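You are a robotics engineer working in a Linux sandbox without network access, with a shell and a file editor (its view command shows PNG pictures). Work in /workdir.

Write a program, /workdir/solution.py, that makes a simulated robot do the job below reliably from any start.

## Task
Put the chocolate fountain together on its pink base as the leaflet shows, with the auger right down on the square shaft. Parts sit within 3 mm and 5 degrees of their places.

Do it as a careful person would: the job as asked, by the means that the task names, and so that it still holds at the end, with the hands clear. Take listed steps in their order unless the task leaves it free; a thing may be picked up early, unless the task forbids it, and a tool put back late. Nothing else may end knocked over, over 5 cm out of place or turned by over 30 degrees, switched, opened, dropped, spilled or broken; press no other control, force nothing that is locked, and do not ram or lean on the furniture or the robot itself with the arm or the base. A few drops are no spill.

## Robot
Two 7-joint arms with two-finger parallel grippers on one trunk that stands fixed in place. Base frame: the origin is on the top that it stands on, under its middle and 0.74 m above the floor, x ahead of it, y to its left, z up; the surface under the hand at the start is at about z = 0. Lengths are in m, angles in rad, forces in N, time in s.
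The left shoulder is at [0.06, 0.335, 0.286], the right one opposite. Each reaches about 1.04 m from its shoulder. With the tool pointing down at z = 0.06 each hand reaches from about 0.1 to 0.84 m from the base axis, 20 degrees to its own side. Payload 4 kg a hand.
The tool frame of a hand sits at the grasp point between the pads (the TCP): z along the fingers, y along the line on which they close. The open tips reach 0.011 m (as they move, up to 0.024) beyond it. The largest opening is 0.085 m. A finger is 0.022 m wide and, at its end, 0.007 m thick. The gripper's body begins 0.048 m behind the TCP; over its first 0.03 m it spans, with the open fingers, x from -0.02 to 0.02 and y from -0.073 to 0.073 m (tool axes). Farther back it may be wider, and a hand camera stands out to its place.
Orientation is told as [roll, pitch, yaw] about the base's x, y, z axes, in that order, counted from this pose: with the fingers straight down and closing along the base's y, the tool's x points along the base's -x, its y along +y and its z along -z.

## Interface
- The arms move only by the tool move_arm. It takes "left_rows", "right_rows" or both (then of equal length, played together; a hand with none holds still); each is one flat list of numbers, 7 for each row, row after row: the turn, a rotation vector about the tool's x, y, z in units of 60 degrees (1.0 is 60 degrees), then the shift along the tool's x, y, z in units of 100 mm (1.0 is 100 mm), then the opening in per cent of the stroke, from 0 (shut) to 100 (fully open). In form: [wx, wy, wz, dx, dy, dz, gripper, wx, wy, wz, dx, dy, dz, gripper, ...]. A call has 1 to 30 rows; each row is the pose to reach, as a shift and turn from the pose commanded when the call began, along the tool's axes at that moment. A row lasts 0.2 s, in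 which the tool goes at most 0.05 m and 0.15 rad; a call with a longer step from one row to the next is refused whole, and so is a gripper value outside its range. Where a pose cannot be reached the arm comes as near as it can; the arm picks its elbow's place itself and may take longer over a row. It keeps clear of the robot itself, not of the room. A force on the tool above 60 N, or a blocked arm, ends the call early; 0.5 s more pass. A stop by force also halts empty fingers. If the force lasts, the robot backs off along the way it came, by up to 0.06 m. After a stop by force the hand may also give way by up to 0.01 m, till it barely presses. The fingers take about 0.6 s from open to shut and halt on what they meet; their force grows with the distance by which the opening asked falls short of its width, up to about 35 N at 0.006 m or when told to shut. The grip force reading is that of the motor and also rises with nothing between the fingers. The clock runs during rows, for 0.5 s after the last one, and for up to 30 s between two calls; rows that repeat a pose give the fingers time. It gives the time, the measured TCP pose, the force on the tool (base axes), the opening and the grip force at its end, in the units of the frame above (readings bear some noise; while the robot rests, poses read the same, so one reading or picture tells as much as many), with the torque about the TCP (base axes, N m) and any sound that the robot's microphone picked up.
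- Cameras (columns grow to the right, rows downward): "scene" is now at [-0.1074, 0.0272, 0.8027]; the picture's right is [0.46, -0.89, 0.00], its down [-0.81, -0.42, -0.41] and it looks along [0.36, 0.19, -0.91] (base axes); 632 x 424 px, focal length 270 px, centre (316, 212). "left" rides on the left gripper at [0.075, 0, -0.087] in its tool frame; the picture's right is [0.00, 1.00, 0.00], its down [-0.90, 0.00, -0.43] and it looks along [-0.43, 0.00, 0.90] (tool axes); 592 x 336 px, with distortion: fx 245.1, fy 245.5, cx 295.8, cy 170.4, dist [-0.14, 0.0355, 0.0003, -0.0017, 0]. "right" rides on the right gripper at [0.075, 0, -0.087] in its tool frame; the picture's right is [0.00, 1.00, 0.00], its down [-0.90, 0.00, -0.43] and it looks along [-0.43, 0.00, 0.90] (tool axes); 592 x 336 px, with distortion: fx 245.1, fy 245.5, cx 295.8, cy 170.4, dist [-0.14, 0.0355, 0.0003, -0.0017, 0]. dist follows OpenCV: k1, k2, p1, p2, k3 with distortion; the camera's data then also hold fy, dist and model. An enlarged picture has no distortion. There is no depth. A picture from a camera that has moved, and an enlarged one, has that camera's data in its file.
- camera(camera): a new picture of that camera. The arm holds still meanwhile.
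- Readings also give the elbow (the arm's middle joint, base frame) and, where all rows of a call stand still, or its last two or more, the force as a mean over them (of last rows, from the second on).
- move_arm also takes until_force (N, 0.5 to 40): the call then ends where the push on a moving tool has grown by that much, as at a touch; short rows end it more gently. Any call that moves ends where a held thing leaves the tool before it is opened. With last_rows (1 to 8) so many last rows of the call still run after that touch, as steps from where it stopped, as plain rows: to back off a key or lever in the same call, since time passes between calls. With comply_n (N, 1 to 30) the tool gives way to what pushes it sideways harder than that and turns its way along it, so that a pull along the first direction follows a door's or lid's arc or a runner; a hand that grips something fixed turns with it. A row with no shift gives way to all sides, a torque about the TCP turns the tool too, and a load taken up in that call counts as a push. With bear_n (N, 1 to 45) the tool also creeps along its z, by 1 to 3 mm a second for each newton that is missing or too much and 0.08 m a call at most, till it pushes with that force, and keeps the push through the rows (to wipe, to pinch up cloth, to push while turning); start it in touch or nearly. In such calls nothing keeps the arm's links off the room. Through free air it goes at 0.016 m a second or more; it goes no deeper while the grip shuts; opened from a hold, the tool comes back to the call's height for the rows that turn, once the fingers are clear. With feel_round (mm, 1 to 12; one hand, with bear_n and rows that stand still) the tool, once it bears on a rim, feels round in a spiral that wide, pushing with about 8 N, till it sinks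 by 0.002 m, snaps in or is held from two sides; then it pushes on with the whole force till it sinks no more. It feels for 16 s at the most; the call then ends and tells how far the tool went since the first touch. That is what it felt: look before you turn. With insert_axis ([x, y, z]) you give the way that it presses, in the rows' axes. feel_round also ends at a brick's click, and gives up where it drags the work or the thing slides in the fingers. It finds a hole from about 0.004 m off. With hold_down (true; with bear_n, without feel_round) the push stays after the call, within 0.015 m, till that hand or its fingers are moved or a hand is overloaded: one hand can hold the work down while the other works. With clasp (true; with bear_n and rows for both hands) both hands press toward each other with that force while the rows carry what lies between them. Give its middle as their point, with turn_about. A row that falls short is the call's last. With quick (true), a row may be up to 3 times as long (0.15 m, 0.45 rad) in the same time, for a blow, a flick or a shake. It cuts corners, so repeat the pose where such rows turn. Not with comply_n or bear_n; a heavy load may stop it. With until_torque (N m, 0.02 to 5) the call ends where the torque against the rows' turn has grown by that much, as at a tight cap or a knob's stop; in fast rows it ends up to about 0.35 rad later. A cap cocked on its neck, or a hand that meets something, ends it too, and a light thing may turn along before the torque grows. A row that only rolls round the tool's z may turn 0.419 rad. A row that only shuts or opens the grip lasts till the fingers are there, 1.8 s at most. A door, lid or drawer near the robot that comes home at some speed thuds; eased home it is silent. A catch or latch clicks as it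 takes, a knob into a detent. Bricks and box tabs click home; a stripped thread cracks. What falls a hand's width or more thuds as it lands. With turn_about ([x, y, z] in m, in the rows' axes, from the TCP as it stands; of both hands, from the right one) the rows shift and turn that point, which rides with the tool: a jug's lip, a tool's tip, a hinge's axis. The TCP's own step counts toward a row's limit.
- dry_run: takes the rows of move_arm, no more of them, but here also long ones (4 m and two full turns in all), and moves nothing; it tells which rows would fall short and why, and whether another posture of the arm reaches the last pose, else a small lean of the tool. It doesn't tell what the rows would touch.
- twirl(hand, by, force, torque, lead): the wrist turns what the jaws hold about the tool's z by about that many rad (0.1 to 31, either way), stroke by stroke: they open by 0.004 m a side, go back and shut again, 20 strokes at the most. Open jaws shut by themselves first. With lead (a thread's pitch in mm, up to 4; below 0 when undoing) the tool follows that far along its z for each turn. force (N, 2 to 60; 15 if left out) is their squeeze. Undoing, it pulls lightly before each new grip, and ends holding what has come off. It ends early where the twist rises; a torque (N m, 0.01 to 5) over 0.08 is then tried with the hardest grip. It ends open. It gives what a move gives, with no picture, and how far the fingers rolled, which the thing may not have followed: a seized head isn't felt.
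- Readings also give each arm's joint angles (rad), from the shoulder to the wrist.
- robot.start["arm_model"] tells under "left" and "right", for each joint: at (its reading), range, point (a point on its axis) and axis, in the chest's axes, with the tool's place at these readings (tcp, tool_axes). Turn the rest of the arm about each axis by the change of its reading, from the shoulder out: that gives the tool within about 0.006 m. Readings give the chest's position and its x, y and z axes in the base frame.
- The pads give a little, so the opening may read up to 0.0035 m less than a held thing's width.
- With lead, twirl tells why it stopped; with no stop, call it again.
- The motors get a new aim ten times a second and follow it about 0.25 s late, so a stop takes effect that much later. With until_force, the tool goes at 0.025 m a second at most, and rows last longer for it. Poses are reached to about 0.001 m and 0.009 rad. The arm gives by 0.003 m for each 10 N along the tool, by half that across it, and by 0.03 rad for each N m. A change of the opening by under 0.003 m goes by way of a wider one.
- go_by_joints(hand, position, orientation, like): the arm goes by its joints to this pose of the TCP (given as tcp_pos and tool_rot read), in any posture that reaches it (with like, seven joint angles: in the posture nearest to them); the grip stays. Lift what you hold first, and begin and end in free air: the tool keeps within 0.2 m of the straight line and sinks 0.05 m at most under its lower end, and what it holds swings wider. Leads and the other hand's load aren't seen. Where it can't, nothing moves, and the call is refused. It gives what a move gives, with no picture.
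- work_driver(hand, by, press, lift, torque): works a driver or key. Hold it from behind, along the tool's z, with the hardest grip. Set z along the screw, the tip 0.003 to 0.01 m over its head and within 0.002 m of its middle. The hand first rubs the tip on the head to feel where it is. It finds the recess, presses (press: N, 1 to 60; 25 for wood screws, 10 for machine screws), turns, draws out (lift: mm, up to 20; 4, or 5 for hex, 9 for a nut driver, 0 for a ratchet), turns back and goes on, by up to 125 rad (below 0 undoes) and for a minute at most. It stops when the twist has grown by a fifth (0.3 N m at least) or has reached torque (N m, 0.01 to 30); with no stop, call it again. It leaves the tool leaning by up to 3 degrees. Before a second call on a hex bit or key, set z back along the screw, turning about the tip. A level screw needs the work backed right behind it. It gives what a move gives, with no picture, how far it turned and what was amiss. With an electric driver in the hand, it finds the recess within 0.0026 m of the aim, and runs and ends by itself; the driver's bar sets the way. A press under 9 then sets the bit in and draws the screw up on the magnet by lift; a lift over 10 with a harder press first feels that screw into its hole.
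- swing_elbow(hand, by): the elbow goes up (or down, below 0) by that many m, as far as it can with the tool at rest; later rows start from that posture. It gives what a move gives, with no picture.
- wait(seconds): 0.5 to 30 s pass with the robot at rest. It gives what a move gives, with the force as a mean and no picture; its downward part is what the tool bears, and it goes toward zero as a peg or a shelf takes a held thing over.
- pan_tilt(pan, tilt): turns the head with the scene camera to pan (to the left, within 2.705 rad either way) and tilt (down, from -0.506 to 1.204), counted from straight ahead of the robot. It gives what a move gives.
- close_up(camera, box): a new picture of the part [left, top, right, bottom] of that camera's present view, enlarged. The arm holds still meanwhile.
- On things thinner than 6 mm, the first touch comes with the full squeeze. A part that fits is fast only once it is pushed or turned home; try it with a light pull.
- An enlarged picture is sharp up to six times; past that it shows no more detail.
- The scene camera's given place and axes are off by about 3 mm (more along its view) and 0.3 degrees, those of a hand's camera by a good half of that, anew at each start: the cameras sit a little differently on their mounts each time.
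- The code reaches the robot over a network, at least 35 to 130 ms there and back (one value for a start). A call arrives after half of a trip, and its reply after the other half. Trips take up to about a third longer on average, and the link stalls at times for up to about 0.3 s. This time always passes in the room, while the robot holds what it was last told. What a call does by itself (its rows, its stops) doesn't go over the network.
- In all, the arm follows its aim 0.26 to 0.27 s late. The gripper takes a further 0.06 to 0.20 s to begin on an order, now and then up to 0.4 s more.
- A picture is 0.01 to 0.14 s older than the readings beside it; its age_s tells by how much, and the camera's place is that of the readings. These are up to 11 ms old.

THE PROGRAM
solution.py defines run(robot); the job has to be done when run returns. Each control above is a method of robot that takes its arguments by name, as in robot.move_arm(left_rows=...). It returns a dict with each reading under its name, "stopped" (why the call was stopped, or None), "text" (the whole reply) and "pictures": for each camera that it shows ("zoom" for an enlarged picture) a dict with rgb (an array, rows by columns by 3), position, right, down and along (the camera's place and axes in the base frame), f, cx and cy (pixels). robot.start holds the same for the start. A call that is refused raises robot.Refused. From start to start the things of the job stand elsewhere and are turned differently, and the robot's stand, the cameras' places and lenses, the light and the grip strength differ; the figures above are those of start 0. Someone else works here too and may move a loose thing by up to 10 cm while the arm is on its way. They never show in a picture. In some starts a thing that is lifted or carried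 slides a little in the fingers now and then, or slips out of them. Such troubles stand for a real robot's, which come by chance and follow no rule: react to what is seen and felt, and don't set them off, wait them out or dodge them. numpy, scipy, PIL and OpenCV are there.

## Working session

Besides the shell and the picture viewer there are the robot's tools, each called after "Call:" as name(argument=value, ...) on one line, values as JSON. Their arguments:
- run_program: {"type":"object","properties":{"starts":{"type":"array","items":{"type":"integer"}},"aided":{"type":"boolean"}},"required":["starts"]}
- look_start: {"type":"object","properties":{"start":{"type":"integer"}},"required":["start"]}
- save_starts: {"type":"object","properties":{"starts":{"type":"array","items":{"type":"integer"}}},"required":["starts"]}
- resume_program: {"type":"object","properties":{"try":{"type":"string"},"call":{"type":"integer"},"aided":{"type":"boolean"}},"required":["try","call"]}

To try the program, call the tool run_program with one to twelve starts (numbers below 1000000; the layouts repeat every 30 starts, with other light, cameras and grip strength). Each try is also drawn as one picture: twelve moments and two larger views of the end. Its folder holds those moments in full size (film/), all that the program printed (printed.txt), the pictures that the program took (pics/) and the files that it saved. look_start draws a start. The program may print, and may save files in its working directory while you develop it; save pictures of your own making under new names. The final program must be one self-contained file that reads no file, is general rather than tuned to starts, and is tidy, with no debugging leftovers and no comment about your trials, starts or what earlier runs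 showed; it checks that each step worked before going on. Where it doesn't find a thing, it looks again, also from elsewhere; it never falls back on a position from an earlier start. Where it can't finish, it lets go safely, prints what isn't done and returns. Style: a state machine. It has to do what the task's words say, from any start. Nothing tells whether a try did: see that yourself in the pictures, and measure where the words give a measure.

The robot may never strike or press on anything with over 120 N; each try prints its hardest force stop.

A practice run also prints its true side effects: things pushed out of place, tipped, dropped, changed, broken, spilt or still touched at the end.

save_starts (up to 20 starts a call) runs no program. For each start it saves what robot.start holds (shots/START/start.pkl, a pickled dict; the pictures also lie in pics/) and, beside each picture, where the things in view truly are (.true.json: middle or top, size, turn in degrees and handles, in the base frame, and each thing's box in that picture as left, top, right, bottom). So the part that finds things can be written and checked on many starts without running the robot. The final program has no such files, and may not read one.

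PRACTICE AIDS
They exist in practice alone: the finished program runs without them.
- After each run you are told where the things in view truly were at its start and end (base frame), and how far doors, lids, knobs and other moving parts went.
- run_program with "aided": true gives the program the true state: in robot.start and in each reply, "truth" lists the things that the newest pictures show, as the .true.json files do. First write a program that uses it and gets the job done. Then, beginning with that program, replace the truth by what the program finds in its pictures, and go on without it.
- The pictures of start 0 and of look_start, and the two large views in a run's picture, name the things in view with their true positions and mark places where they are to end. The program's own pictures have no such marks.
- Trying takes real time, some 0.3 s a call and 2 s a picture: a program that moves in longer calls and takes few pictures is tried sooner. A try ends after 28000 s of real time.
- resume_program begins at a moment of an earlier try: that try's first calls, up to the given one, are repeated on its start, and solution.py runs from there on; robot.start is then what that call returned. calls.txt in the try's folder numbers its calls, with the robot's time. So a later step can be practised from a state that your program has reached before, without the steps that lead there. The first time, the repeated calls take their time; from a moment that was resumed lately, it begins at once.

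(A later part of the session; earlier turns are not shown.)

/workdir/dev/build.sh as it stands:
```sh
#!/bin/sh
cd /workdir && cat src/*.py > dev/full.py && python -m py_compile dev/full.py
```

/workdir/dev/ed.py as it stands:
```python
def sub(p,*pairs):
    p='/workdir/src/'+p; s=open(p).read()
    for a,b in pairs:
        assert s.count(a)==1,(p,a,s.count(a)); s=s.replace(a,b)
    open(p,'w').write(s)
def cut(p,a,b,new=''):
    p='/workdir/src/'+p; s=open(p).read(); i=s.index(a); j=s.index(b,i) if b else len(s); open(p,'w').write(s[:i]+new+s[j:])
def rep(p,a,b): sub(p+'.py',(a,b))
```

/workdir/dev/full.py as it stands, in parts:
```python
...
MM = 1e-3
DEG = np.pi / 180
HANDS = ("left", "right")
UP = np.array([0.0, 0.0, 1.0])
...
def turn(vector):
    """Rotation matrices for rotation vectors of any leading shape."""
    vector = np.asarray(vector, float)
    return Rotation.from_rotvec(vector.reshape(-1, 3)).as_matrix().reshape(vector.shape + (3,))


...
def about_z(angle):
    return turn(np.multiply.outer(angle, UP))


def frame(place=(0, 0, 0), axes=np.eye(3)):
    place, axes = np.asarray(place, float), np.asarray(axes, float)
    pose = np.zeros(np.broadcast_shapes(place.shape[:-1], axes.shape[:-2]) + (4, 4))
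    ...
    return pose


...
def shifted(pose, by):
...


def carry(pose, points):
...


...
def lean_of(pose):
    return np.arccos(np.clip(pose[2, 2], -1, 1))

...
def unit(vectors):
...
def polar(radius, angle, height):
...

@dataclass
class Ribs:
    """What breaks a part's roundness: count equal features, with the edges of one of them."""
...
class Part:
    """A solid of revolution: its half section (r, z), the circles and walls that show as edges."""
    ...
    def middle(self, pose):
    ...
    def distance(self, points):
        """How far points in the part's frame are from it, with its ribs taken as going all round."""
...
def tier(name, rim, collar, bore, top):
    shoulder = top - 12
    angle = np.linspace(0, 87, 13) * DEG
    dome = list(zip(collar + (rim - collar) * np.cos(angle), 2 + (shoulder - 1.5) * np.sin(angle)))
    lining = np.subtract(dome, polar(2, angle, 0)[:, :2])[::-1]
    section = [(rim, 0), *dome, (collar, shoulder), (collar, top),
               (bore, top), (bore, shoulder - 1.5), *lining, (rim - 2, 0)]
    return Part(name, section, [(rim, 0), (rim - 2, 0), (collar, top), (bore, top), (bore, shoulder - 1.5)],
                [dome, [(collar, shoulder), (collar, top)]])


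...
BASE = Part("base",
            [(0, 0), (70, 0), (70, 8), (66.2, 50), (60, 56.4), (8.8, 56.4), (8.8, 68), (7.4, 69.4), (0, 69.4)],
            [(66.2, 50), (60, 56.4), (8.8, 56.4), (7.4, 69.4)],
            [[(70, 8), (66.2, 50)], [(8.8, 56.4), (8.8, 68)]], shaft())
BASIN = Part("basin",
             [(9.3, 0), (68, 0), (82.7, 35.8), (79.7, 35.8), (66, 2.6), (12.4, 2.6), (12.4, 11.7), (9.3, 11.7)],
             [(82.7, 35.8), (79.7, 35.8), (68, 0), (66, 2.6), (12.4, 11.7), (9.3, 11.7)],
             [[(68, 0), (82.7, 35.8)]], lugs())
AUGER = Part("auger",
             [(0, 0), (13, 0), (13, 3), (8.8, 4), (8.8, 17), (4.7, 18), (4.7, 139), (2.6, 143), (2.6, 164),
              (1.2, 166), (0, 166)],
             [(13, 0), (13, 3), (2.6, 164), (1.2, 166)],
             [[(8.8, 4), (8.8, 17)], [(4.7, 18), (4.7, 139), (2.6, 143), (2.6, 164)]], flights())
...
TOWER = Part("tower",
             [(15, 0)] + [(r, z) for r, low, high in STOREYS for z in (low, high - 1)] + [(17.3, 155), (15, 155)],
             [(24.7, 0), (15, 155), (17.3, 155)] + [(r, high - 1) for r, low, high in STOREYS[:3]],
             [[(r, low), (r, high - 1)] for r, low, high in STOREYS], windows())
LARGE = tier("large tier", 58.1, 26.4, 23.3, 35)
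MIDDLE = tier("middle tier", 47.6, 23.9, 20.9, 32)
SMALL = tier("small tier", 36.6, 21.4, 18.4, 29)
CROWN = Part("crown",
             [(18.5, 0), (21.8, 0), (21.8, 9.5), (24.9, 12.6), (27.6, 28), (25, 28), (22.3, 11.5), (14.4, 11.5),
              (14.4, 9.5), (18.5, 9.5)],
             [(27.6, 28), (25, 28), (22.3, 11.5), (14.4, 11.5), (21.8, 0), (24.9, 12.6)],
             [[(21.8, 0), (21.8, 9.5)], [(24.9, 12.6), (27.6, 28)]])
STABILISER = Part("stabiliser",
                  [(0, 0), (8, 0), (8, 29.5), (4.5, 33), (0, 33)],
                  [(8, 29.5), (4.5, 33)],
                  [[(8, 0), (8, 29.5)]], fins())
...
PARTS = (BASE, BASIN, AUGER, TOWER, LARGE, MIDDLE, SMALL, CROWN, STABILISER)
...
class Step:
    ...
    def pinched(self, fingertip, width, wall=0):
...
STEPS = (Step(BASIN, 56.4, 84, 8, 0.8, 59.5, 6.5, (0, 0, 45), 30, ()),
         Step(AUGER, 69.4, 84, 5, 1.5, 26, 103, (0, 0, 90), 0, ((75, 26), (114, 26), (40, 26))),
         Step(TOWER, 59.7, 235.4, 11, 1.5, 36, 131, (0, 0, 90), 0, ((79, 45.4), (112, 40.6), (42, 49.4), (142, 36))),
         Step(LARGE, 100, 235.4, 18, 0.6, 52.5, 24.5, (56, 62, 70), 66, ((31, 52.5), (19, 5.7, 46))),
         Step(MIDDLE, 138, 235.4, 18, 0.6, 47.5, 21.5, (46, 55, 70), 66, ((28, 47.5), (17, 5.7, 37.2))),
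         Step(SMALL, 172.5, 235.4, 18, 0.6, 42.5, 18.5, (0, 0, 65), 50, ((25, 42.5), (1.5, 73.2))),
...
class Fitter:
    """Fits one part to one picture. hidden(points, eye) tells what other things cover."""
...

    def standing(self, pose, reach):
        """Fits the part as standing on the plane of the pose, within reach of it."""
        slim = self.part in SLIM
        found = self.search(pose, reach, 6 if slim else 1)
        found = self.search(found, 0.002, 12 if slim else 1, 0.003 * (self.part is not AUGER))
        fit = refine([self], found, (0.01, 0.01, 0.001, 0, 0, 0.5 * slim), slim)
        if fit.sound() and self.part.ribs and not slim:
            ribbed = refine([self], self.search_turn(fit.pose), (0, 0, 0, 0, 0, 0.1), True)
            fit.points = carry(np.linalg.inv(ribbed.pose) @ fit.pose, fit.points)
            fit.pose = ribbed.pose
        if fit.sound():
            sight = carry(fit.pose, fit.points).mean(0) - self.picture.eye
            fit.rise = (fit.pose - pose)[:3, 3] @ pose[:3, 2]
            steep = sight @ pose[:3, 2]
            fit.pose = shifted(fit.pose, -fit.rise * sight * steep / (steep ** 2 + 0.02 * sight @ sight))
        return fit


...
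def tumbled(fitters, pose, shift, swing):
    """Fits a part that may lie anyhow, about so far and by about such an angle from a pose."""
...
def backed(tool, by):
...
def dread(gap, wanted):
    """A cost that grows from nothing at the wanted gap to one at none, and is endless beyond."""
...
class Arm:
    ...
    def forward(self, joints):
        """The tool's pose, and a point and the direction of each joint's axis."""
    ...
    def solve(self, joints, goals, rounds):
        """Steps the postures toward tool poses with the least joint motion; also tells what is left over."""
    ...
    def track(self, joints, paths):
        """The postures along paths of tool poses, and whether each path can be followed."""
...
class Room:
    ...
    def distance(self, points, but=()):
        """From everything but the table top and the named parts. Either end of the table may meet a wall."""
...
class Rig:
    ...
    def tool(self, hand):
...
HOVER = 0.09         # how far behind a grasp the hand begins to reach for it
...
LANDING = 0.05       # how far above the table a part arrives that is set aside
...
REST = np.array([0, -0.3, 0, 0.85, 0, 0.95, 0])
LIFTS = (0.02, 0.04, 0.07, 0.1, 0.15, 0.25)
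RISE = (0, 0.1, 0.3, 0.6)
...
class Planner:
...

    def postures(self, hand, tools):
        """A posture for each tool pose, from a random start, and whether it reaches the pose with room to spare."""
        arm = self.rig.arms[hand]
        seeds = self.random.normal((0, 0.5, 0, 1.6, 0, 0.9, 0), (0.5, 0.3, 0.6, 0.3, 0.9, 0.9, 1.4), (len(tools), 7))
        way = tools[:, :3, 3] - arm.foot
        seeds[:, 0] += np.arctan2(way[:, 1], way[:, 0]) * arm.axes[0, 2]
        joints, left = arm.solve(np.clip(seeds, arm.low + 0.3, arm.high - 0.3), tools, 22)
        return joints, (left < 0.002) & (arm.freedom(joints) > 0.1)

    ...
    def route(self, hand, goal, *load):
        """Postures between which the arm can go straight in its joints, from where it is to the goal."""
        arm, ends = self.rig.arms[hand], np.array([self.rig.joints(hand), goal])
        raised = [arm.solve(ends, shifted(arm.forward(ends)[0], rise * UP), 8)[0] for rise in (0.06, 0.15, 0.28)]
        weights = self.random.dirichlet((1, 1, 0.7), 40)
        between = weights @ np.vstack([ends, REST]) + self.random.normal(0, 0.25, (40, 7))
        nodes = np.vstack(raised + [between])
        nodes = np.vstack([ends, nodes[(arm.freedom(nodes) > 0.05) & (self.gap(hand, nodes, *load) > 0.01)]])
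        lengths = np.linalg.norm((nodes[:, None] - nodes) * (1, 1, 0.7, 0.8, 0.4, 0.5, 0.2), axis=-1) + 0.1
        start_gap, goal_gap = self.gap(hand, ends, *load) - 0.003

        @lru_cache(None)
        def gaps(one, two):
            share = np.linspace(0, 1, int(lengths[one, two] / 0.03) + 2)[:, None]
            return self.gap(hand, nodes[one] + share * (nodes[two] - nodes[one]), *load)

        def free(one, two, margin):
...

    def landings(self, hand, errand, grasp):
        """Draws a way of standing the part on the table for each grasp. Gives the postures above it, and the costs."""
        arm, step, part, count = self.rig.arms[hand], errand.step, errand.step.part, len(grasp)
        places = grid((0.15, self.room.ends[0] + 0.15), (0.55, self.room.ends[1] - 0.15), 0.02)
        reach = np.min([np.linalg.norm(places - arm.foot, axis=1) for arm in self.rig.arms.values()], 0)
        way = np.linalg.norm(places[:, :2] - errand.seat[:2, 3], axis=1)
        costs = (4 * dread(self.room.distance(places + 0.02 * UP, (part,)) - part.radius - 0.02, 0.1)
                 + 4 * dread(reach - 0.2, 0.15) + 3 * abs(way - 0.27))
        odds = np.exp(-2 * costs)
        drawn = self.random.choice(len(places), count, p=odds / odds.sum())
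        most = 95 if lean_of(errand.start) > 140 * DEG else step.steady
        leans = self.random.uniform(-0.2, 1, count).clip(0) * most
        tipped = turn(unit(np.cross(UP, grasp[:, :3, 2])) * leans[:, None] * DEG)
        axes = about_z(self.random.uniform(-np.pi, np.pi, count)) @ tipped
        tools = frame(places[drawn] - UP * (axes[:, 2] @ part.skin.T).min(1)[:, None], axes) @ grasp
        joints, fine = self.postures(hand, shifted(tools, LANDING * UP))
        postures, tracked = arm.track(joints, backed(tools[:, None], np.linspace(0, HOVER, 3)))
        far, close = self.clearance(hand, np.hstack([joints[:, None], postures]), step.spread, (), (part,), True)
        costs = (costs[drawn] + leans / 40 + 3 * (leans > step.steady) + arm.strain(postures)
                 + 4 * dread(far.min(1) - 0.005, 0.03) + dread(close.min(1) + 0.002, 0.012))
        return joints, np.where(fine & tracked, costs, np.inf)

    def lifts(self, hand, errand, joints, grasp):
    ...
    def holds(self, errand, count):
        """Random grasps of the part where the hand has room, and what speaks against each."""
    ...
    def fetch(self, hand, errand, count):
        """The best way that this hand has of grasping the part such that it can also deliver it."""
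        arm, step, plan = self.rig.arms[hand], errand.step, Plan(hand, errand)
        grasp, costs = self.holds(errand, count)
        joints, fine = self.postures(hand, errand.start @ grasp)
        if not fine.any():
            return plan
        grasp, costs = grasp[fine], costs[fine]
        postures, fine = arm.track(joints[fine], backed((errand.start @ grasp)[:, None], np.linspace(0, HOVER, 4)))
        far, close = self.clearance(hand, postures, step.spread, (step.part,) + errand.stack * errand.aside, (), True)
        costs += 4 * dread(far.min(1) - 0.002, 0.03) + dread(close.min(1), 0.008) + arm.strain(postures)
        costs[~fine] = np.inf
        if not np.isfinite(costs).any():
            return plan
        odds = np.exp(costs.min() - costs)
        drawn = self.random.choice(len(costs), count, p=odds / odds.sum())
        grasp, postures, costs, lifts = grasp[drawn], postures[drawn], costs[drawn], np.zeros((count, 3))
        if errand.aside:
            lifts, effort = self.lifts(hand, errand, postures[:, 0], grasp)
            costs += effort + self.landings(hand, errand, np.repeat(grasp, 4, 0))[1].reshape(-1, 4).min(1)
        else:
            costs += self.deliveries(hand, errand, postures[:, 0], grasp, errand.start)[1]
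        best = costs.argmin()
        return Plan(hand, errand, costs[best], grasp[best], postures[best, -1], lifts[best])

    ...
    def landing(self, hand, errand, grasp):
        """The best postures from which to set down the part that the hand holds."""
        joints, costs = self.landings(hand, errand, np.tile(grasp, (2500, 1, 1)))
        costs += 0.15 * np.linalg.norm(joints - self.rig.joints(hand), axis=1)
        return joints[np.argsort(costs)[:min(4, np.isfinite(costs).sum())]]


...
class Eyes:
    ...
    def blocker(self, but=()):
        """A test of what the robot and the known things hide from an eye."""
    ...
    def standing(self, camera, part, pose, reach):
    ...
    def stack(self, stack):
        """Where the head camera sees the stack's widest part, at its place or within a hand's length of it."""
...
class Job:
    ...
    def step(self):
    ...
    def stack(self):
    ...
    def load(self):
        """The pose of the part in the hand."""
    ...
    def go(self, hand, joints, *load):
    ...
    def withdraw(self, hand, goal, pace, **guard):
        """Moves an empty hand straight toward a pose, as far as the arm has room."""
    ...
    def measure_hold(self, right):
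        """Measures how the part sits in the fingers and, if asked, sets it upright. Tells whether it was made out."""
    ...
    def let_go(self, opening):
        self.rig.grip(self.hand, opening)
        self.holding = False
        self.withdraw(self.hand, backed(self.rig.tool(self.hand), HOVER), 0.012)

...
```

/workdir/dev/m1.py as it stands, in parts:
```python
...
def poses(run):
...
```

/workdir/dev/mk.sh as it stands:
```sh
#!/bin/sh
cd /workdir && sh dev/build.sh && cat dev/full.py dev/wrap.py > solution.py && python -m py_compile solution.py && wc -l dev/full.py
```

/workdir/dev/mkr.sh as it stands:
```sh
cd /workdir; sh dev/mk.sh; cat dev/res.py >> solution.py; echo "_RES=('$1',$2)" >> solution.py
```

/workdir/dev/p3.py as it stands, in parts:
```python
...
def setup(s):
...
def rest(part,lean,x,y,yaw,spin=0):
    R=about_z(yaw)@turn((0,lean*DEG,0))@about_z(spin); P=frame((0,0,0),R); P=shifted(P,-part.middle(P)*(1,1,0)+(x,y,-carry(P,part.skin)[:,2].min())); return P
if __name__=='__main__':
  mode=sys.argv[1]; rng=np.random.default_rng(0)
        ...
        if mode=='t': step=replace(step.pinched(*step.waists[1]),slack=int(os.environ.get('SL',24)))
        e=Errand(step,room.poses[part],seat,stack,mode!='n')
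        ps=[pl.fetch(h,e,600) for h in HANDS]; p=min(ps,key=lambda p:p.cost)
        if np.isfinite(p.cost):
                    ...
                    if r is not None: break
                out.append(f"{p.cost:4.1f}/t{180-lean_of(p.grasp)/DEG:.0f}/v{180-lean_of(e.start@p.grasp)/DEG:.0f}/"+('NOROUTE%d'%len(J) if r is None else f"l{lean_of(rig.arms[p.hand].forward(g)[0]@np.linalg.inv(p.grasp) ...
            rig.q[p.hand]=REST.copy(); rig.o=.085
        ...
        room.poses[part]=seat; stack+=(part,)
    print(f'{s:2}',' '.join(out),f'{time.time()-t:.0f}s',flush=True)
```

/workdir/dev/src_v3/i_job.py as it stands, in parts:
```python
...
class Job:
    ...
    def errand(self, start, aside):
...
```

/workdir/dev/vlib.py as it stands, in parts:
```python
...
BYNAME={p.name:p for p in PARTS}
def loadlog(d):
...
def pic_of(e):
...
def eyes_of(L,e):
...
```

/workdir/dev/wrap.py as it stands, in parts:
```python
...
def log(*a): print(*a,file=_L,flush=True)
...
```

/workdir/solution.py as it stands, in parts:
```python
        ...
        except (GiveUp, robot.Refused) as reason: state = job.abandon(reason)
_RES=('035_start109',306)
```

View /workdir/pics/a.png

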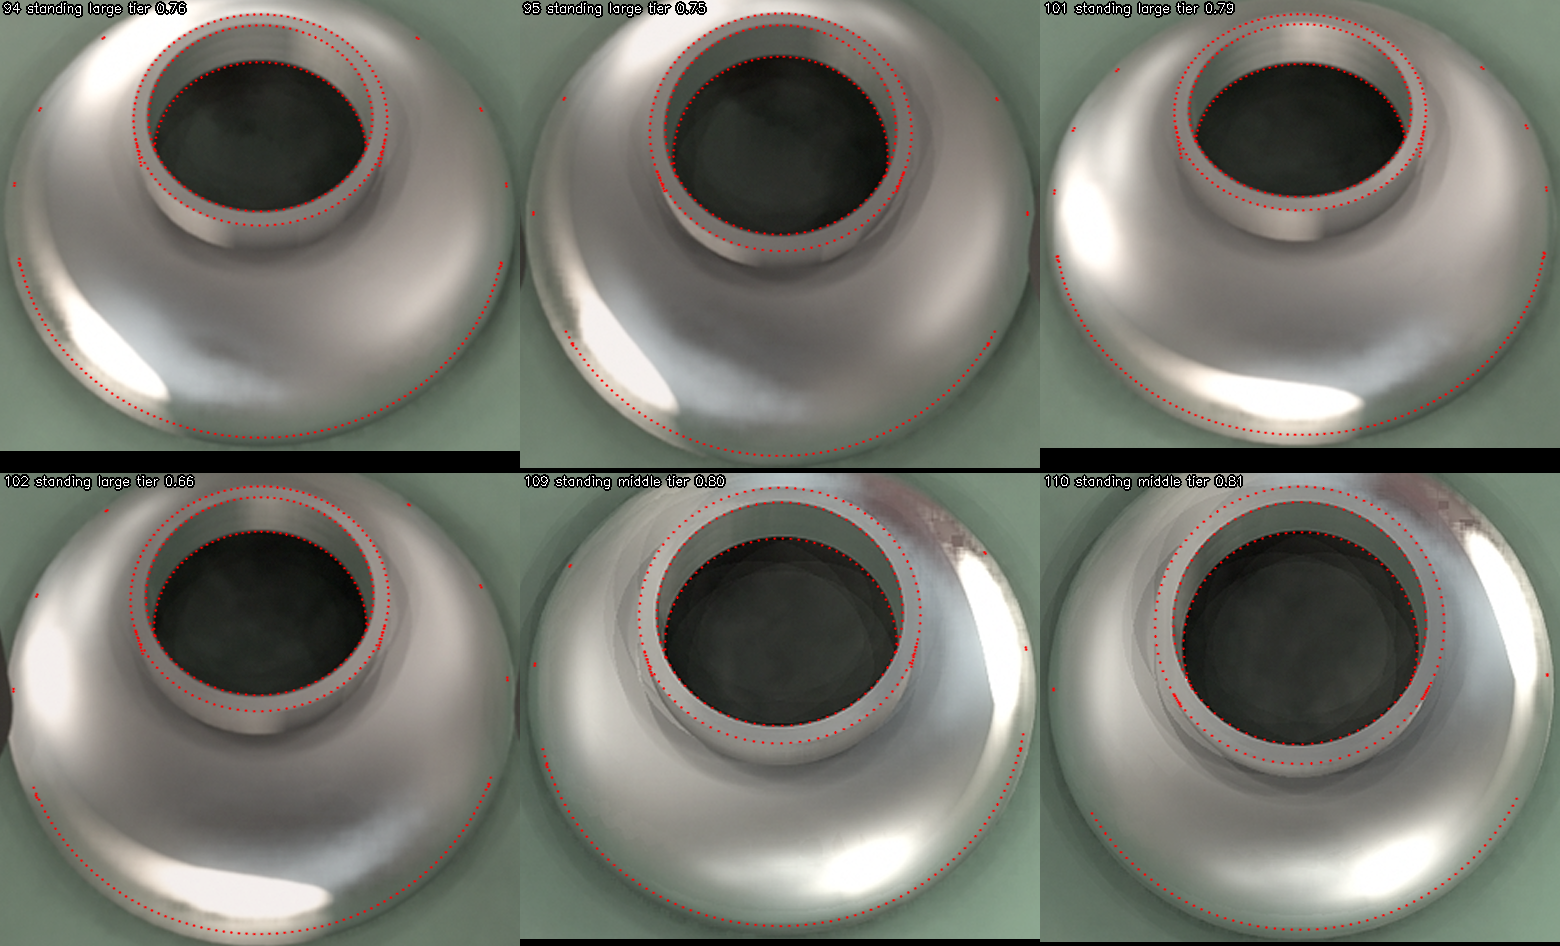

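```bash
cd /workdir/dev; cat > f4.py <<'E'
from vlib import *
import full
def mk(name,rim,collar,bore,top,w=1.6):
    shoulder=top-12; angle=np.linspace(0,87,13)*DEG
    dome=list(zip(collar+(rim-collar)*np.cos(angle),2+(shoulder-1.5)*np.sin(angle)))
    lining=np.subtract(dome,polar(w,angle,0)[:,:2])[::-1]
    sec=[(rim,0),*dome,(collar,shoulder),(collar,top),(bore,top),(bore,shoulder-1.5),*lining,(rim-w,0)]
    return Part(name,sec,[(rim,0),(rim-w,0),(collar,top),(bore,top),(bore,shoulder-1.5)],[dome,[(collar,shoulder),(collar,top)]])
V={'old':{p.name:p for p in(LARGE,MIDDLE,SMALL)}}
for tag,(a,b,c) in dict(n0=(60,49,38),n1=(59.6,48.6,37.6)).items():
    V[tag]={'large tier':mk('large tier',a,26.4,23.3,35),'middle tier':mk('middle tier',b,23.9,20.9,32),'small tier':mk('small tier',c,21.4,18.4,29)}
R={}
for d in sorted(glob.glob('/workdir/runs/034_*/log.pkl'))+['/workdir/runs/036_start109/log.pkl']:
    L=loadlog(d)
    if '036' in d: L['start']=loadlog('035_start109')['start']
    for e in L['pics']:
        t=e['truth']
        if 'tier' not in e['part'] or t is None: continue
        inv=t['tilt']==180 and e['tag']=='refit'
        if not inv and (e['tag'] not in('standing','held') or e['match']<.3 or t['tilt']>3 or np.linalg.norm(e['pose'][:2,3]-t['centre'][:2])>.008): continue
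        E=eyes_of(L,e); pic=pic_of(e)
        for tag,M in V.items():
            part=M[e['part']]; f=Fitter(pic,part,e['pose'],E.blocker((BYNAME[e['part']],)))
            fit=tumbled([f],e['pose'],.002,.02) if inv else f.standing(shifted(e['pose'],(.001,-.001,0)),.003)
            err=(part.middle(fit.pose)-t['centre'])*1000
            R.setdefault((e['part'],'INV' if inv else e['camera']=='scene' and 'scene' or e['state'],tag),[]).append((fit.match,np.hypot(*err[:2]),err[2] if inv else fit.rise*1000))
for k in sorted(R):
    r=np.array(R[k])
    if len(r)>3: print(k,len(r),'match min %.2f med %.2f | xy med %.2f max %.2f | dz med %.1f sd %.1f'%(r[:,0].min(),np.median(r[:,0]),np.median(r[:,1]),r[:,1].max(),np.median(r[:,2]),r[:,2].std()))
E
time python f4.py
```

```text
('large tier', 'align', 'n0') 12 match min 0.69 med 0.78 | xy med 1.06 max 1.70 | dz med 1.0 sd 0.6
('large tier', 'align', 'n1') 12 match min 0.70 med 0.78 | xy med 1.06 max 1.70 | dz med 1.0 sd 0.6
('large tier', 'align', 'old') 12 match min 0.73 med 0.78 | xy med 1.07 max 1.70 | dz med 0.9 sd 0.6
('large tier', 'approach', 'n0') 27 match min 0.43 med 0.66 | xy med 0.83 max 1.58 | dz med -0.4 sd 0.9
('large tier', 'approach', 'n1') 27 match min 0.48 med 0.74 | xy med 0.93 max 1.67 | dz med 0.3 sd 0.7
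('large tier', 'approach', 'old') 27 match min 0.57 med 0.74 | xy med 1.02 max 1.73 | dz med 1.3 sd 0.6
('large tier', 'scene', 'n0') 13 match min 0.47 med 0.78 | xy med 3.08 max 7.99 | dz med 1.1 sd 1.4
('large tier', 'scene', 'n1') 13 match min 0.53 med 0.77 | xy med 3.13 max 8.03 | dz med 1.9 sd 1.0
('large tier', 'scene', 'old') 13 match min 0.48 med 0.76 | xy med 3.11 max 7.99 | dz med 1.3 sd 1.5
('large tier', 'verify', 'n0') 18 match min 0.57 med 0.81 | xy med 1.00 max 1.79 | dz med -0.6 sd 0.8
('large tier', 'verify', 'n1') 18 match min 0.34 med 0.82 | xy med 1.10 max 3.37 | dz med 0.7 sd 0.6
('large tier', 'verify', 'old') 18 match min 0.36 med 0.50 | xy med 2.09 max 3.66 | dz med 2.7 sd 3.0
('middle tier', 'INV', 'n0') 33 match min 0.61 med 0.82 | xy med 1.02 max 2.13 | dz med 0.1 sd 0.2
('middle tier', 'INV', 'n1') 33 match min 0.69 med 0.83 | xy med 1.55 max 3.26 | dz med 1.3 sd 0.3
('middle tier', 'INV', 'old') 33 match min 0.41 med 0.51 | xy med 2.69 max 6.22 | dz med 3.0 sd 1.8
('middle tier', 'align', 'n0') 13 match min 0.71 med 0.78 | xy med 0.88 max 1.44 | dz med 0.7 sd 0.4
('middle tier', 'align', 'n1') 13 match min 0.72 med 0.80 | xy med 0.89 max 1.45 | dz med 0.7 sd 0.4
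('middle tier', 'align', 'old') 13 match min 0.70 med 0.76 | xy med 0.89 max 1.45 | dz med 0.8 sd 0.4
('middle tier', 'approach', 'n0') 28 match min 0.53 med 0.78 | xy med 0.91 max 2.51 | dz med 0.6 sd 0.9
('middle tier', 'approach', 'n1') 28 match min 0.68 med 0.81 | xy med 0.92 max 2.47 | dz med 0.6 sd 0.7
('middle tier', 'approach', 'old') 28 match min 0.67 med 0.80 | xy med 0.92 max 2.09 | dz med 1.3 sd 0.3
('middle tier', 'scene', 'n0') 11 match min 0.49 med 0.81 | xy med 4.73 max 7.30 | dz med 0.5 sd 1.4
('middle tier', 'scene', 'n1') 11 match min 0.46 med 0.65 | xy med 5.29 max 7.32 | dz med 0.4 sd 1.1
('middle tier', 'scene', 'old') 11 match min 0.60 med 0.72 | xy med 5.12 max 7.28 | dz med 0.5 sd 1.7
('middle tier', 'verify', 'n0') 13 match min 0.38 med 0.80 | xy med 1.15 max 4.97 | dz med -0.9 sd 1.0
('middle tier', 'verify', 'n1') 13 match min 0.46 med 0.83 | xy med 1.11 max 4.39 | dz med 0.8 sd 1.5
('middle tier', 'verify', 'old') 13 match min 0.43 med 0.60 | xy med 1.39 max 3.55 | dz med 1.6 sd 2.7
('small tier', 'align', 'n0') 12 match min 0.65 med 0.79 | xy med 1.19 max 1.85 | dz med 0.5 sd 0.5
('small tier', 'align', 'n1') 12 match min 0.76 med 0.80 | xy med 1.23 max 2.04 | dz med 0.8 sd 0.4
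('small tier', 'align', 'old') 12 match min 0.52 med 0.66 | xy med 1.18 max 2.11 | dz med 1.2 sd 0.9
('small tier', 'approach', 'n0') 24 match min 0.58 med 0.84 | xy med 1.23 max 1.96 | dz med 1.1 sd 0.8
('small tier', 'approach', 'n1') 24 match min 0.75 med 0.92 | xy med 1.25 max 2.05 | dz med 1.2 sd 0.5
('small tier', 'approach', 'old') 24 match min 0.72 med 0.78 | xy med 1.24 max 1.96 | dz med 1.6 sd 0.3
('small tier', 'scene', 'n0') 8 match min 0.50 med 0.81 | xy med 3.04 max 7.03 | dz med 0.2 sd 0.9
('small tier', 'scene', 'n1') 8 match min 0.47 med 0.70 | xy med 3.10 max 7.03 | dz med 0.2 sd 0.9
('small tier', 'scene', 'old') 8 match min 0.56 med 0.70 | xy med 2.92 max 6.97 | dz med 0.2 sd 1.3
('small tier', 'verify', 'n0') 15 match min 0.44 med 0.85 | xy med 1.09 max 2.15 | dz med -0.7 sd 1.1
('small tier', 'verify', 'n1') 15 match min 0.44 med 0.86 | xy med 1.14 max 2.15 | dz med 1.3 sd 0.9
('small tier', 'verify', 'old') 15 match min 0.42 med 0.54 | xy med 1.81 max 3.50 | dz med 0.0 sd 2.2
real	1m27.593s
user	1m27.105s
sys	0m1.348s
```

```bash
cd /workdir/dev; python - <<'E'
from ed import rep as sub
sub('b_parts','''polar(2, angle, 0)''','''polar(1.6, angle, 0)''')
sub('b_parts','''*lining, (rim - 2, 0)]
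    return Part(name, section, [(rim, 0), (rim - 2, 0),''','''*lining, (rim - 1.6, 0)]
    return Part(name, section, [(rim, 0), (rim - 1.6, 0),''')
sub('b_parts','''"large tier", 58.1''','''"large tier", 59.7''')
sub('b_parts','''"middle tier", 47.6''','''"middle tier", 48.8''')
sub('b_parts','''"small tier", 36.6''','''"small tier", 37.8''')
sub('b_parts','''(19, 5.7, 46)''','''(19, 5.5, 47)''')
sub('b_parts','''(17, 5.7, 37.2)''','''(17, 5.5, 38)''')
sub('f_plan','''@dataclass
class Errand:''','''def withdrawn(step, tool, share=1.0):
    """A tool on its way back from a part let go. A finger within a bowl dips, so that the bowl slides off it."""
    dip = 50 * DEG * share * bool(step.wall)
    axes = turn(dip * unit(np.cross(UP, tool[..., :3, 2]))) @ tool[..., :3, :3]
    return frame(backed(tool, share * HOVER)[..., :3, 3] - 0.03 * dip * UP, axes)


@dataclass
class Errand:''')
sub('i_job','''        self.withdraw(self.hand, backed(self.rig.tool(self.hand), HOVER), 0.012)''','''        self.withdraw(self.hand, withdrawn(self.step, self.rig.tool(self.hand)), 0.012)''')
sub('f_plan','''LIFTS = (''','''HEFTS = np.array([1, 1, 0.7, 0.8, 0.4, 0.5, 0.2])       # how much each joint's turn counts toward a way's length
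LIFTS = (''')
sub('f_plan','''(nodes[:, None] - nodes) * (1, 1, 0.7, 0.8, 0.4, 0.5, 0.2), axis=-1)''','''(nodes[:, None] - nodes) * HEFTS, axis=-1)''')
sub('f_plan','''    def postures(self, hand, tools):
        """A posture for each tool pose, from a random start, and whether it reaches the pose with room to spare."""''','''    def postures(self, hand, tools, near=None):
        """A posture for each tool pose, from a random or a near one, and whether it gets there with room to spare."""''')
sub('f_plan','''        joints, left = arm.solve(np.clip(seeds, arm.low + 0.3''','''        if near is not None:
            seeds[::2] = near[::2]
        joints, left = arm.solve(np.clip(seeds, arm.low + 0.3''')
sub('f_plan','''    def landings(self, hand, errand, grasp):
        """Draws a way of standing the part on the table for each grasp. Gives the postures above it, and the costs."""''','''    def landings(self, hand, errand, starts, grasp):
        """Draws a way of standing the part on the table for each posture and grasp: the posture above it, the cost."""''')
sub('f_plan','''        joints, fine = self.postures(hand, shifted(tools, LANDING * UP))
        postures, tracked = arm.track(joints, backed(tools[:, None], np.linspace(0, HOVER, 3)))''','''        joints, fine = self.postures(hand, shifted(tools, LANDING * UP), starts)
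        postures, tracked = arm.track(joints, np.stack([withdrawn(step, tools, share) for share in (0, 0.5, 1)], 1))''')
sub('f_plan','''                 + 4 * dread(far.min(1) - 0.005, 0.03) + dread(close.min(1) + 0.002, 0.012))
''','''                 + 4 * dread(far.min(1) - 0.005, 0.03) + dread(close.min(1) + 0.002, 0.012)
                 + 0.7 * np.linalg.norm((joints - starts) * HEFTS, axis=1))
''')
sub('f_plan','''            costs += effort + self.landings(hand, errand, np.repeat(grasp, 4, 0))[1].reshape(-1, 4).min(1)''','''            landings = self.landings(hand, errand, np.repeat(postures[:, 0], 4, 0), np.repeat(grasp, 4, 0))[1]
            costs += effort + landings.reshape(-1, 4).min(1)''')
sub('f_plan','''        joints, costs = self.landings(hand, errand, np.tile(grasp, (2500, 1, 1)))
        costs += 0.15 * np.linalg.norm(joints - self.rig.joints(hand), axis=1)
''','''        joints, costs = self.landings(hand, errand, np.tile(self.rig.joints(hand), (6000, 1)),
                                      np.tile(grasp, (6000, 1, 1)))
''')
s=open('p3.py').read()
s=s.replace('''/r{k}.{len(r)}"))''','''/r{k}.{len(r)}/H{way(rig,p,r)}"))''')
s=s.replace("if __name__","""def way(rig,p,r):
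    q=np.vstack([np.linspace(a,b,12) for a,b in zip(r,r[1:])]); x=rig.arms[p.hand].forward(q)[0][:,:3,3]
    return f"{x[:,2].max()*100:.0f}L{np.linalg.norm(np.diff(x,axis=0),axis=1).sum()*100:.0f}"
if __name__""")
open('p3.py','w').write(s)
E
git -C . status >/dev/null 2>&1; mkdir -p old; cp full.py old/full_036.py
python p3.py t 0 1 2 3 4 5 > o0.txt & python p3.py l 0 1 2 3 > o1.txt; wait; echo before; cat o0.txt o1.txt
sh build.sh; awk 'length>120' full.py;  python p3.py t 0 1 2 3 4 5 > o0.txt & python p3.py l 0 1 2 3 > o1.txt; wait; echo after; cat o0.txt o1.txt
```

```text
before
 0  4.3/t148/v32/l63/r0.3/H43L82  3.9/t149/v31/l58/r0.2/H13L11 15s
 1  7.1/t148/v32/l65/r0.4/H30L100  4.8/t149/v31/l58/r0.3/H23L27 16s
 2  4.7/t148/v32/l59/r0.4/H30L82  5.6/t149/v31/l66/r0.3/H20L22 - 15s
 3 -  6.6/t148/v32/l56/r0.4/H22L33  6.1/t149/v31/l64/r0.5/H44L142 15s
 4  8.0/t148/v32/l65/r0.4/H43L93  7.4/t149/v31/l56/r0.3/H40L74 14s
 5  4.5/t148/v32/l60/r0.4/H55L130  4.7/t149/v31/l58/r0.4/H31L91 13s
 0  1.3/t48/v42/l0/r0.3/H21L33 NOPLAN[0.221 0.273]  1.2/t19/v60/l0/r0.3/H15L61 NOPLAN[0.252 0.27 ] 14s
 1  1.4/t62/v28/l0/r0.4/H31L61  1.5/t70/v25/l0/r0.3/H25L27  0.8/t40/v38/l5/r0.3/H23L64  1.7/t70/v45/l19/r0.3/H49L126 30s
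 2  1.2/t73/v17/l0/r0.3/H22L27 NOPLAN[0.3   0.364] -  1.3/t53/v62/l7/r0.3/H18L33 11s
 3 - NOPLAN[0.23  0.239] NOPLAN[0.186 0.262]  1.9/t85/v31/l17/r0.4/H72L167 9s
after
 0  5.2/t146/v34/l57/r0.4/H30L90  4.7/t148/v32/l60/r0.2/H13L14 21s
 1 10.2/t146/v34/l60/r0.4/H33L90  8.1/t148/v32/l66/r0.5/H30L78 20s
 2  5.2/t146/v34/l54/r0.3/H27L65  4.8/t148/v32/l55/r0.4/H20L59 - 19s
 3 -  6.3/t146/v34/l53/r0.3/H31L46  7.3/t148/v32/l64/r0.4/H20L38 18s
 4  6.2/t146/v34/l58/r0.3/H106L219  6.2/t148/v32/l64/r0.3/H18L24 19s
 5  5.7/t146/v34/l53/r0.4/H36L81  6.0/t148/v32/l53/r0.5/H28L79 18s
 0  2.1/t54/v36/l0/r0.3/H19L37 NOPLAN[0.221 0.273]  2.0/t12/v66/l0/r0.3/H28L88 NOPLAN[0.252 0.27 ] 20s
 1  2.0/t62/v28/l0/r0.4/H31L62  1.5/t78/v19/l0/r0.3/H24L33  1.5/t66/v13/l19/r0.3/H13L13  2.4/t63/v53/l16/r0.5/H27L97 39s
 2  2.3/t73/v17/l0/r0.3/H22L29 NOPLAN[0.3   0.364] -  2.1/t64/v51/l13/r0.2/H12L15 17s
 3 - NOPLAN[0.23  0.239] NOPLAN[0.186 0.262]  2.8/t95/v20/l29/r0.3/H13L19 10s
```

```bash
cd /workdir/dev; python - <<'E'
from ed import rep as sub
sub('f_plan','''dirichlet((1, 1, 0.7), 40)''','''dirichlet((1, 1, 0.1 if load else 0.7), 40)''')
s=open('p3.py').read()
s=s.replace("        e=Errand(step,room.poses[part],seat,stack,mode!='n')\n        ps=[pl.fetch(h,e,600) for h in HANDS]; p=min(ps,key=lambda p:p.cost)",
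"""        es=[Errand(w,room.poses[part],seat,stack,mode!='n') for w in ([replace(step.pinched(*w),slack=24) for w in step.waists] if mode in 'lf' else [step])]
        ps=[pl.fetch(h,e,600) for h in HANDS for e in es]; p=min(ps,key=lambda p:p.cost); e=p.errand; step=e.step""")
open('p3.py','w').write(s)
E
sh build.sh; awk 'length>120' full.py;  (python p3.py t 0 1 2 3 4 5 6 7 8 9;python p3.py f 0 1 3 4) > o0.txt & (python p3.py l 0 1 2 3; python p3.py n 0 1 2 3) > o1.txt; wait; echo after; cat o0.txt o1.txt
```

```text
after
 0  5.2/t146/v34/l57/r0.4/H28L74  4.7/t148/v32/l63/r0.2/H14L12 20s
 1 10.2/t146/v34/l60/r0.4/H37L82  5.6/t148/v32/l65/r0.6/H72L172 21s
 2  5.2/t146/v34/l54/r0.3/H20L59  4.4/t148/v32/l62/r0.3/H18L23 - 19s
 3 -  6.3/t146/v34/l53/r0.4/H30L50  7.1/t148/v32/l57/r0.4/H22L37 21s
 4  6.2/t146/v34/l58/r0.4/H49L98  5.3/t148/v32/l55/r0.3/H24L58 21s
 5  5.7/t146/v34/l53/r0.4/H25L64  4.9/t148/v32/l60/r0.4/H23L43 19s
 6  5.0/t146/v34/l66/r0.4/H29L79  5.2/t148/v32/l60/r0.5/H19L90 - 21s
 7  5.3/t146/v34/l63/r0.3/H29L51  6.9/t148/v32/l61/r0.3/H23L70 21s
 8 -  8.3/t146/v34/l62/r0.4/H41L95  5.3/t148/v32/l62/r0.4/H28L102 23s
 9  5.9/t146/v34/l62/r0.3/H28L40  5.0/t148/v32/l64/r0.2/H14L19 21s
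 0  6.8/t132/v48/l77/r0.4/H19L27  6.6/t132/v48/l74/r0.4/H17L76 20s
 1  7.4/t147/v33/l82/r0.4/H52L120  7.4/t160/v20/l92/r0.4/H36L103 24s
 3 -  7.5/t118/v62/l72/r0.3/H15L33  7.1/t144/v36/l85/r0.2/H13L23 25s
 4  7.3/t115/v65/l82/r0.3/H13L26  7.4/t139/v41/l76/r0.4/H36L92 24s
 0  2.1/t57/v33/l0/r0.3/H19L39 NOPLAN[0.221 0.273]  2.1/t70/v25/l16/r0.3/H24L71 NOPLAN[0.252 0.27 ] 45s
 1  2.1/t62/v28/l0/r0.4/H32L61  1.3/t79/v15/l0/r0.3/H41L62  1.5/t48/v31/l0/r0.2/H13L6  2.7/t74/v41/l20/r0.3/H34L96 73s
 2  2.0/t58/v32/l0/r0.3/H16L28 NOPLAN[0.3   0.364] -  2.6/t71/v44/l5/r0.3/H14L27 30s
 3 - NOPLAN[0.23  0.239]  3.2/t74/v10/l21/r0.3/H21L45  3.0/t86/v29/l20/r0.3/H14L22 33s
 0 10.4/h150/o 3  6.9/h150/o 0  5.4/h128/o 0  5.4/h150/o 0  3.9/h 20/o 0  6.5/h 20/o 0  4.8/h 20/o 0  3.7/h 40/o 0 35s
 1  3.5/h 79/o 0  4.1/h150/o 0  3.7/h 20/o 0  7.0/h260/o 0  3.8/h 20/o 0  4.1/h 20/o 0  3.9/h 20/o 0  3.3/h 20/o 0 27s
 2  4.1/h 45/o 0  5.9/h150/o 0  4.9/h 20/o 0  5.5/h148/o 0  4.1/h 20/o 0  6.1/h 20/o 0 -  3.4/h 20/o 0 26s
 3  3.4/h 85/o 0 -  4.1/h 20/o 0  4.3/h 20/o 0  6.3/h 70/o 0  4.1/h 20/o 0  3.9/h 20/o 0  2.9/h 20/o 0 22s
```

```bash
cd /workdir/dev; cat > p7.py <<'E'
from p3 import *
rng=np.random.default_rng(0)
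for s in (0,2,3,4,5,6):
    rig,room,pl=setup(s); B=room.poses[BASE]; stack=(BASE,BASIN,AUGER)
    for st in STEPS[:2]: room.poses[st.part]=shifted(B,UP*st.seat*MM)
    step=STEPS[2]; part=TOWER; old=room.poses[part]
    for n in range(3):
        for _ in range(100):
            m=old[:2,3]+(B[:2,3]-old[:2,3])*rng.random()+rng.normal(0,.06,2); P=rest(part,92.5,*m,rng.uniform(0,7))
            if room.distance(carry(P,part.skin),(part,)).min()>.003: break
        room.poses[part]=P; out=[]
        for sl in(24,9):
            es=[Errand(replace(step.pinched(*w),slack=sl),P,shifted(B,UP*.0597),stack,True) for w in step.waists]
            out.append([len(pl.holds(e,600)[0]) for e in es])
        print(s,part.middle(P),f'gap {room.distance(carry(P,part.skin),(part,)).min()*1000:.0f} base {np.linalg.norm(part.middle(P)[:2]-B[:2,3])*1000:.0f}',out)
E
python p7.py
```

```text
0 [0.221 0.273 0.023] gap 12 base 103 [[0, 0, 371, 522], [0, 29, 424, 614]]
0 [0.306 0.302 0.023] gap 41 base 189 [[695, 690, 685, 696], [692, 699, 690, 697]]
0 [0.372 0.266 0.023] gap 8 base 235 [[700, 700, 699, 700], [700, 700, 697, 699]]
2 [0.395 0.335 0.023] gap 7 base 166 [[686, 696, 678, 612], [678, 700, 672, 617]]
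2 [0.292 0.522 0.023] gap 112 base 257 [[673, 696, 638, 685], [668, 692, 653, 674]]
2 [0.368 0.539 0.023] gap 116 base 297 [[699, 683, 700, 650], [698, 678, 699, 651]]
3 [0.163 0.299 0.023] gap 51 base 148 [[686, 657, 681, 663], [677, 664, 690, 666]]
3 [0.241 0.388 0.023] gap 90 base 253 [[685, 692, 698, 699], [680, 679, 697, 696]]
3 [0.22  0.236 0.023] gap 9 base 109 [[109, 0, 690, 0], [352, 0, 700, 8]]
4 [0.271 0.186 0.023] gap 48 base 184 [[676, 682, 692, 696], [678, 683, 691, 694]]
4 [0.164 0.242 0.023] gap 93 base 242 [[671, 694, 687, 695], [663, 691, 685, 700]]
4 [0.259 0.165 0.023] gap 61 base 161 [[632, 648, 673, 651], [651, 662, 659, 654]]
5 [0.179 0.012 0.023] gap 35 base 180 [[682, 678, 675, 665], [691, 671, 684, 673]]
5 [ 0.213 -0.027  0.023] gap 56 base 146 [[683, 526, 666, 376], [668, 640, 669, 459]]
5 [0.098 0.024 0.023] gap 15 base 207 [[0, 1, 170, 628], [12, 61, 250, 700]]
6 [0.426 0.38  0.023] gap 111 base 278 [[666, 670, 693, 654], [668, 668, 688, 659]]
6 [0.421 0.256 0.023] gap 10 base 182 [[632, 683, 605, 699], [639, 682, 612, 696]]
6 [0.404 0.51  0.023] gap 129 base 387 [[680, 655, 697, 645], [670, 638, 698, 633]]
```

```bash
cd /workdir/dev; cat > p8.py <<'E'
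from p3 import *
rng=np.random.default_rng(1)
for s in map(int,sys.argv[2:]):
    rig,room,pl=setup(s); B=room.poses[BASE]; k=int(sys.argv[1]); stack=PARTS[:k+1]
    for st in STEPS[:k]: room.poses[st.part]=shifted(B,UP*st.seat*MM)
    step=STEPS[k]; part=step.part
    for n in range(4):
        while True:
            m=B[:2,3]+polar(rng.uniform(.09,.14),rng.uniform(0,7),0)[:2]; P=rest(part,{AUGER:90,TOWER:92.5,STABILISER:114,CROWN:78}.get(part,180),*m,rng.uniform(0,7))
            if room.distance(carry(P,part.skin),(part,)).min()>.001: break
        room.poses[part]=P; out=[]; t=time.time()
        for sl in(24,9):
            es=[Errand(replace(step.pinched(*w),slack=sl),P,shifted(B,UP*.0597),stack,True) for w in step.waists]
            for c in(600,2000):
                cs=[pl.fetch(h,e,c).cost for h in HANDS for e in es]; out.append(round(float(min(cs)),1))
                if min(cs)<np.inf: break
            if min(cs)<np.inf: break
        print(s,part.middle(P),f'gap {room.distance(carry(P,part.skin),(part,)).min()*1000:.0f} base {np.linalg.norm(part.middle(P)[:2]-B[:2,3])*1000:.0f}',[len(pl.holds(e,600)[0]) for e in es],out,f'{time.time()-t:.0f}s',flush=True)
E
python p8.py 2 0 2 3 4 > o0.txt & python p8.py 4 0 2 3 4 > o1.txt; python p8.py 7 0 2 3 4 >> o1.txt; wait; cat o0.txt o1.txt
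```

```text
0 [0.068 0.313 0.023] gap 8 base 137 [649, 646, 694, 632] [inf, inf, inf, inf] 23s
0 [0.021 0.237 0.023] gap 18 base 131 [646, 620, 380, 641] [1.8] 21s
0 [0.196 0.124 0.023] gap 1 base 91 [0, 0, 0, 38] [2.7] 7s
0 [0.214 0.292 0.023] gap 19 base 113 [290, 1, 672, 430] [inf, inf, inf, inf] 119s
2 [0.292 0.14  0.023] gap 1 base 138 [614, 673, 269, 0] [3.2] 17s
2 [0.19  0.151 0.023] gap 1 base 129 [90, 14, 676, 0] [inf, 9.4] 49s
2 [0.222 0.178 0.023] gap 3 base 93 [0, 12, 0, 667] [1.7] 12s
2 [0.213 0.385 0.023] gap 8 base 120 [665, 4, 692, 0] [8.5] 9s
3 [0.045 0.103 0.023] gap 11 base 115 [70, 0, 695, 0] [inf, inf, inf, inf] 57s
3 [0.179 0.278 0.023] gap 28 base 129 [671, 113, 693, 131] [2.9] 16s
3 [0.254 0.157 0.023] gap 11 base 104 [0, 0, 698, 277] [3.5] 11s
3 [0.264 0.099 0.023] gap 1 base 126 [689, 90, 679, 0] [15.1] 18s
4 [0.292 0.128 0.023] gap 16 base 138 [683, 480, 663, 9] [inf, 3.3] 83s
4 [ 0.224 -0.083  0.023] gap 1 base 91 [0, 0, 18, 4] [6.4] 8s
4 [ 0.355 -0.003  0.023] gap 26 base 131 [204, 383, 678, 690] [3.2] 25s
4 [0.343 0.064 0.023] gap 5 base 132 [425, 623, 18, 604] [2.4] 22s
0 [0.068 0.313 0.016] gap 22 base 137 [2, 408] [inf, inf, inf, inf] 3s
0 [0.021 0.237 0.016] gap 16 base 131 [1, 317] [7.1] 6s
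0 [0.196 0.072 0.016] gap 22 base 138 [1, 246] [5.0] 11s
0 [0.094 0.083 0.016] gap 12 base 129 [0, 142] [5.9] 6s
2 [0.213 0.385 0.016] gap 3 base 120 [1, 371] [7.0] 3s
2 [0.272 0.395 0.016] gap 15 base 129 [1, 366] [6.6] 6s
2 [0.375 0.249 0.016] gap 16 base 133 [3, 334] [5.0] 11s
2 [0.357 0.216 0.016] gap 10 base 126 [2, 367] [5.2] 11s
3 [0.218 0.272 0.016] gap 21 base 138 [5, 382] [5.5] 8s
3 [0.018 0.176 0.016] gap 18 base 135 [2, 245] [7.2] 8s
3 [0.281 0.141 0.016] gap 15 base 131 [1, 382] [6.8] 11s
3 [0.269 0.208 0.016] gap 16 base 132 [2, 388] [6.1] 8s
4 [0.263 0.126 0.016] gap 9 base 125 [0, 380] [7.4] 11s
4 [ 0.207 -0.117  0.016] gap 10 base 126 [5, 316] [6.7] 8s
4 [ 0.186 -0.12   0.016] gap 17 base 133 [1, 285] [5.7] 8s
4 [0.206 0.147 0.016] gap 23 base 140 [7, 340] [6.4] 8s
0 [0.255 0.243 0.015] gap 21 base 116 [287] [2.8] 5s
0 [0.068 0.313 0.015] gap 42 base 137 [407] [inf, inf, inf, inf] 4s
0 [0.021 0.237 0.015] gap 36 base 131 [265] [3.9] 5s
0 [0.196 0.124 0.015] gap 1 base 91 [0] [inf, inf, inf, inf] 2s
2 [0.32  0.195 0.015] gap 22 base 106 [2] [inf, inf, inf, inf] 42s
2 [0.31  0.36  0.015] gap 29 base 113 [2] [inf, inf, inf, 6.9] 11s
2 [0.217 0.366 0.015] gap 16 base 100 [0] [inf, inf, inf, inf] 2s
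2 [0.142 0.243 0.015] gap 20 base 104 [0] [inf, inf, inf, inf] 2s
3 [0.199 0.023 0.015] gap 45 base 138 [156] [3.7] 5s
3 [0.195 0.246 0.015] gap 9 base 104 [250] [3.6] 5s
3 [0.23  0.236 0.015] gap 32 base 116 [17] [inf, inf, inf, inf] 43s
3 [0.097 0.034 0.015] gap 16 base 129 [1] [inf, inf, 6.5] 3s
4 [ 0.203 -0.083  0.015] gap 2 base 93 [8] [inf, inf, 4.4] 3s
4 [0.194 0.124 0.015] gap 38 base 120 [6] [inf, inf, inf, inf] 21s
4 [ 0.119 -0.041  0.015] gap 28 base 115 [22] [inf, inf, 10.9] 3s
4 [ 0.307 -0.043  0.015] gap 3 base 97 [127] [5.8] 5s
```

```bash
cd /workdir/dev; python - <<'E'
from ed import rep as sub
sub('f_plan','''        axes = about_z(self.random.uniform(-np.pi, np.pi, count)) @ tipped
''','''        tipped[3::4], leans[3::4] = errand.start[:3, :3], 240      # as a last resort it is laid down as it lay
        axes = about_z(self.random.uniform(-np.pi, np.pi, count)) @ tipped
''')
sub('i_job','''        self.measure_hold(lean_of(self.load()) < 5 * DEG or not self.step.steady)''','''        self.measure_hold(lean_of(self.load()) < (5 if self.step.steady else 40) * DEG)''')
E
sh build.sh;  python p8.py 2 0 3 ; cd ..; sh dev/mkr.sh 035_start109 306
```

```text
0 [0.068 0.313 0.023] gap 8 base 137 [649, 646, 694, 632] [inf, inf, inf, inf] 24s
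0 [0.021 0.237 0.023] gap 18 base 131 [646, 620, 380, 641] [1.8] 20s
0 [0.196 0.124 0.023] gap 1 base 91 [0, 0, 0, 38] [2.7] 7s
0 [0.214 0.292 0.023] gap 19 base 113 [95, 0, 663, 248] [10.2] 13s
3 [0.199 0.023 0.023] gap 32 base 138 [493, 661, 452, 600] [2.4] 25s
3 [0.129 0.061 0.023] gap 3 base 93 [0, 11, 0, 641] [2.2] 12s
3 [0.12  0.268 0.023] gap 8 base 120 [689, 57, 693, 0] [inf, inf, inf, inf] 17s
3 [0.045 0.103 0.023] gap 11 base 115 [1, 0, 680, 0] [12.1] 5s
2190 dev/full.py
```

Call:
resume_program(try="035_start109", call=306, aided=true)

```text
start 109: the program ran to its end; ended at 1508 s after 307 calls; force stops 0; side effects: none; picture: runs/037_start109/film.png
truly, at the start (base frame, m): fountain base middle [0.3, 0.01, 0.042], turned -96.0 degrees; fountain basin middle [0.3, 0.193, 0.018], turned -95.0 degrees; fountain auger middle [0.263, 0.467, 0.083], turned -88.0 degrees; large fountain tier middle [0.215, -0.147, 0.018], turned -93.0 degrees; middle fountain tier middle [0.38, -0.212, 0.016], turned 99.0 degrees; small fountain tier middle [0.22, -0.279, 0.015], turned -48.0 degrees; fountain crown middle [0.159, 0.247, 0.014], turned -2.0 degrees; auger stabiliser middle [0.416, -0.323, 0.017], turned 113.0 degrees; leaflet middle [0.559, 0.075, 0.133], turned -89.0 degrees
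truly, at the end (base frame, m): fountain base middle [0.3, 0.01, 0.042], turned -96.0 degrees; fountain basin middle [0.3, 0.009, 0.074], turned -114.0 degrees; fountain auger middle [0.3, 0.009, 0.152], turned -7.0 degrees; fountain tower middle [0.299, 0.01, 0.138], turned -110.0 degrees; large fountain tier middle [0.299, 0.01, 0.118], turned -93.0 degrees; middle fountain tier middle [0.3, 0.01, 0.154], turned -137.0 degrees; small fountain tier middle [0.3, 0.01, 0.187], turned -26.0 degrees; fountain crown middle [0.299, 0.01, 0.219], turned -34.0 degrees; auger stabiliser middle [0.3, 0.009, 0.235], turned 114.0 degrees
The fountain is together.
done 8 real 1 inj 0
```

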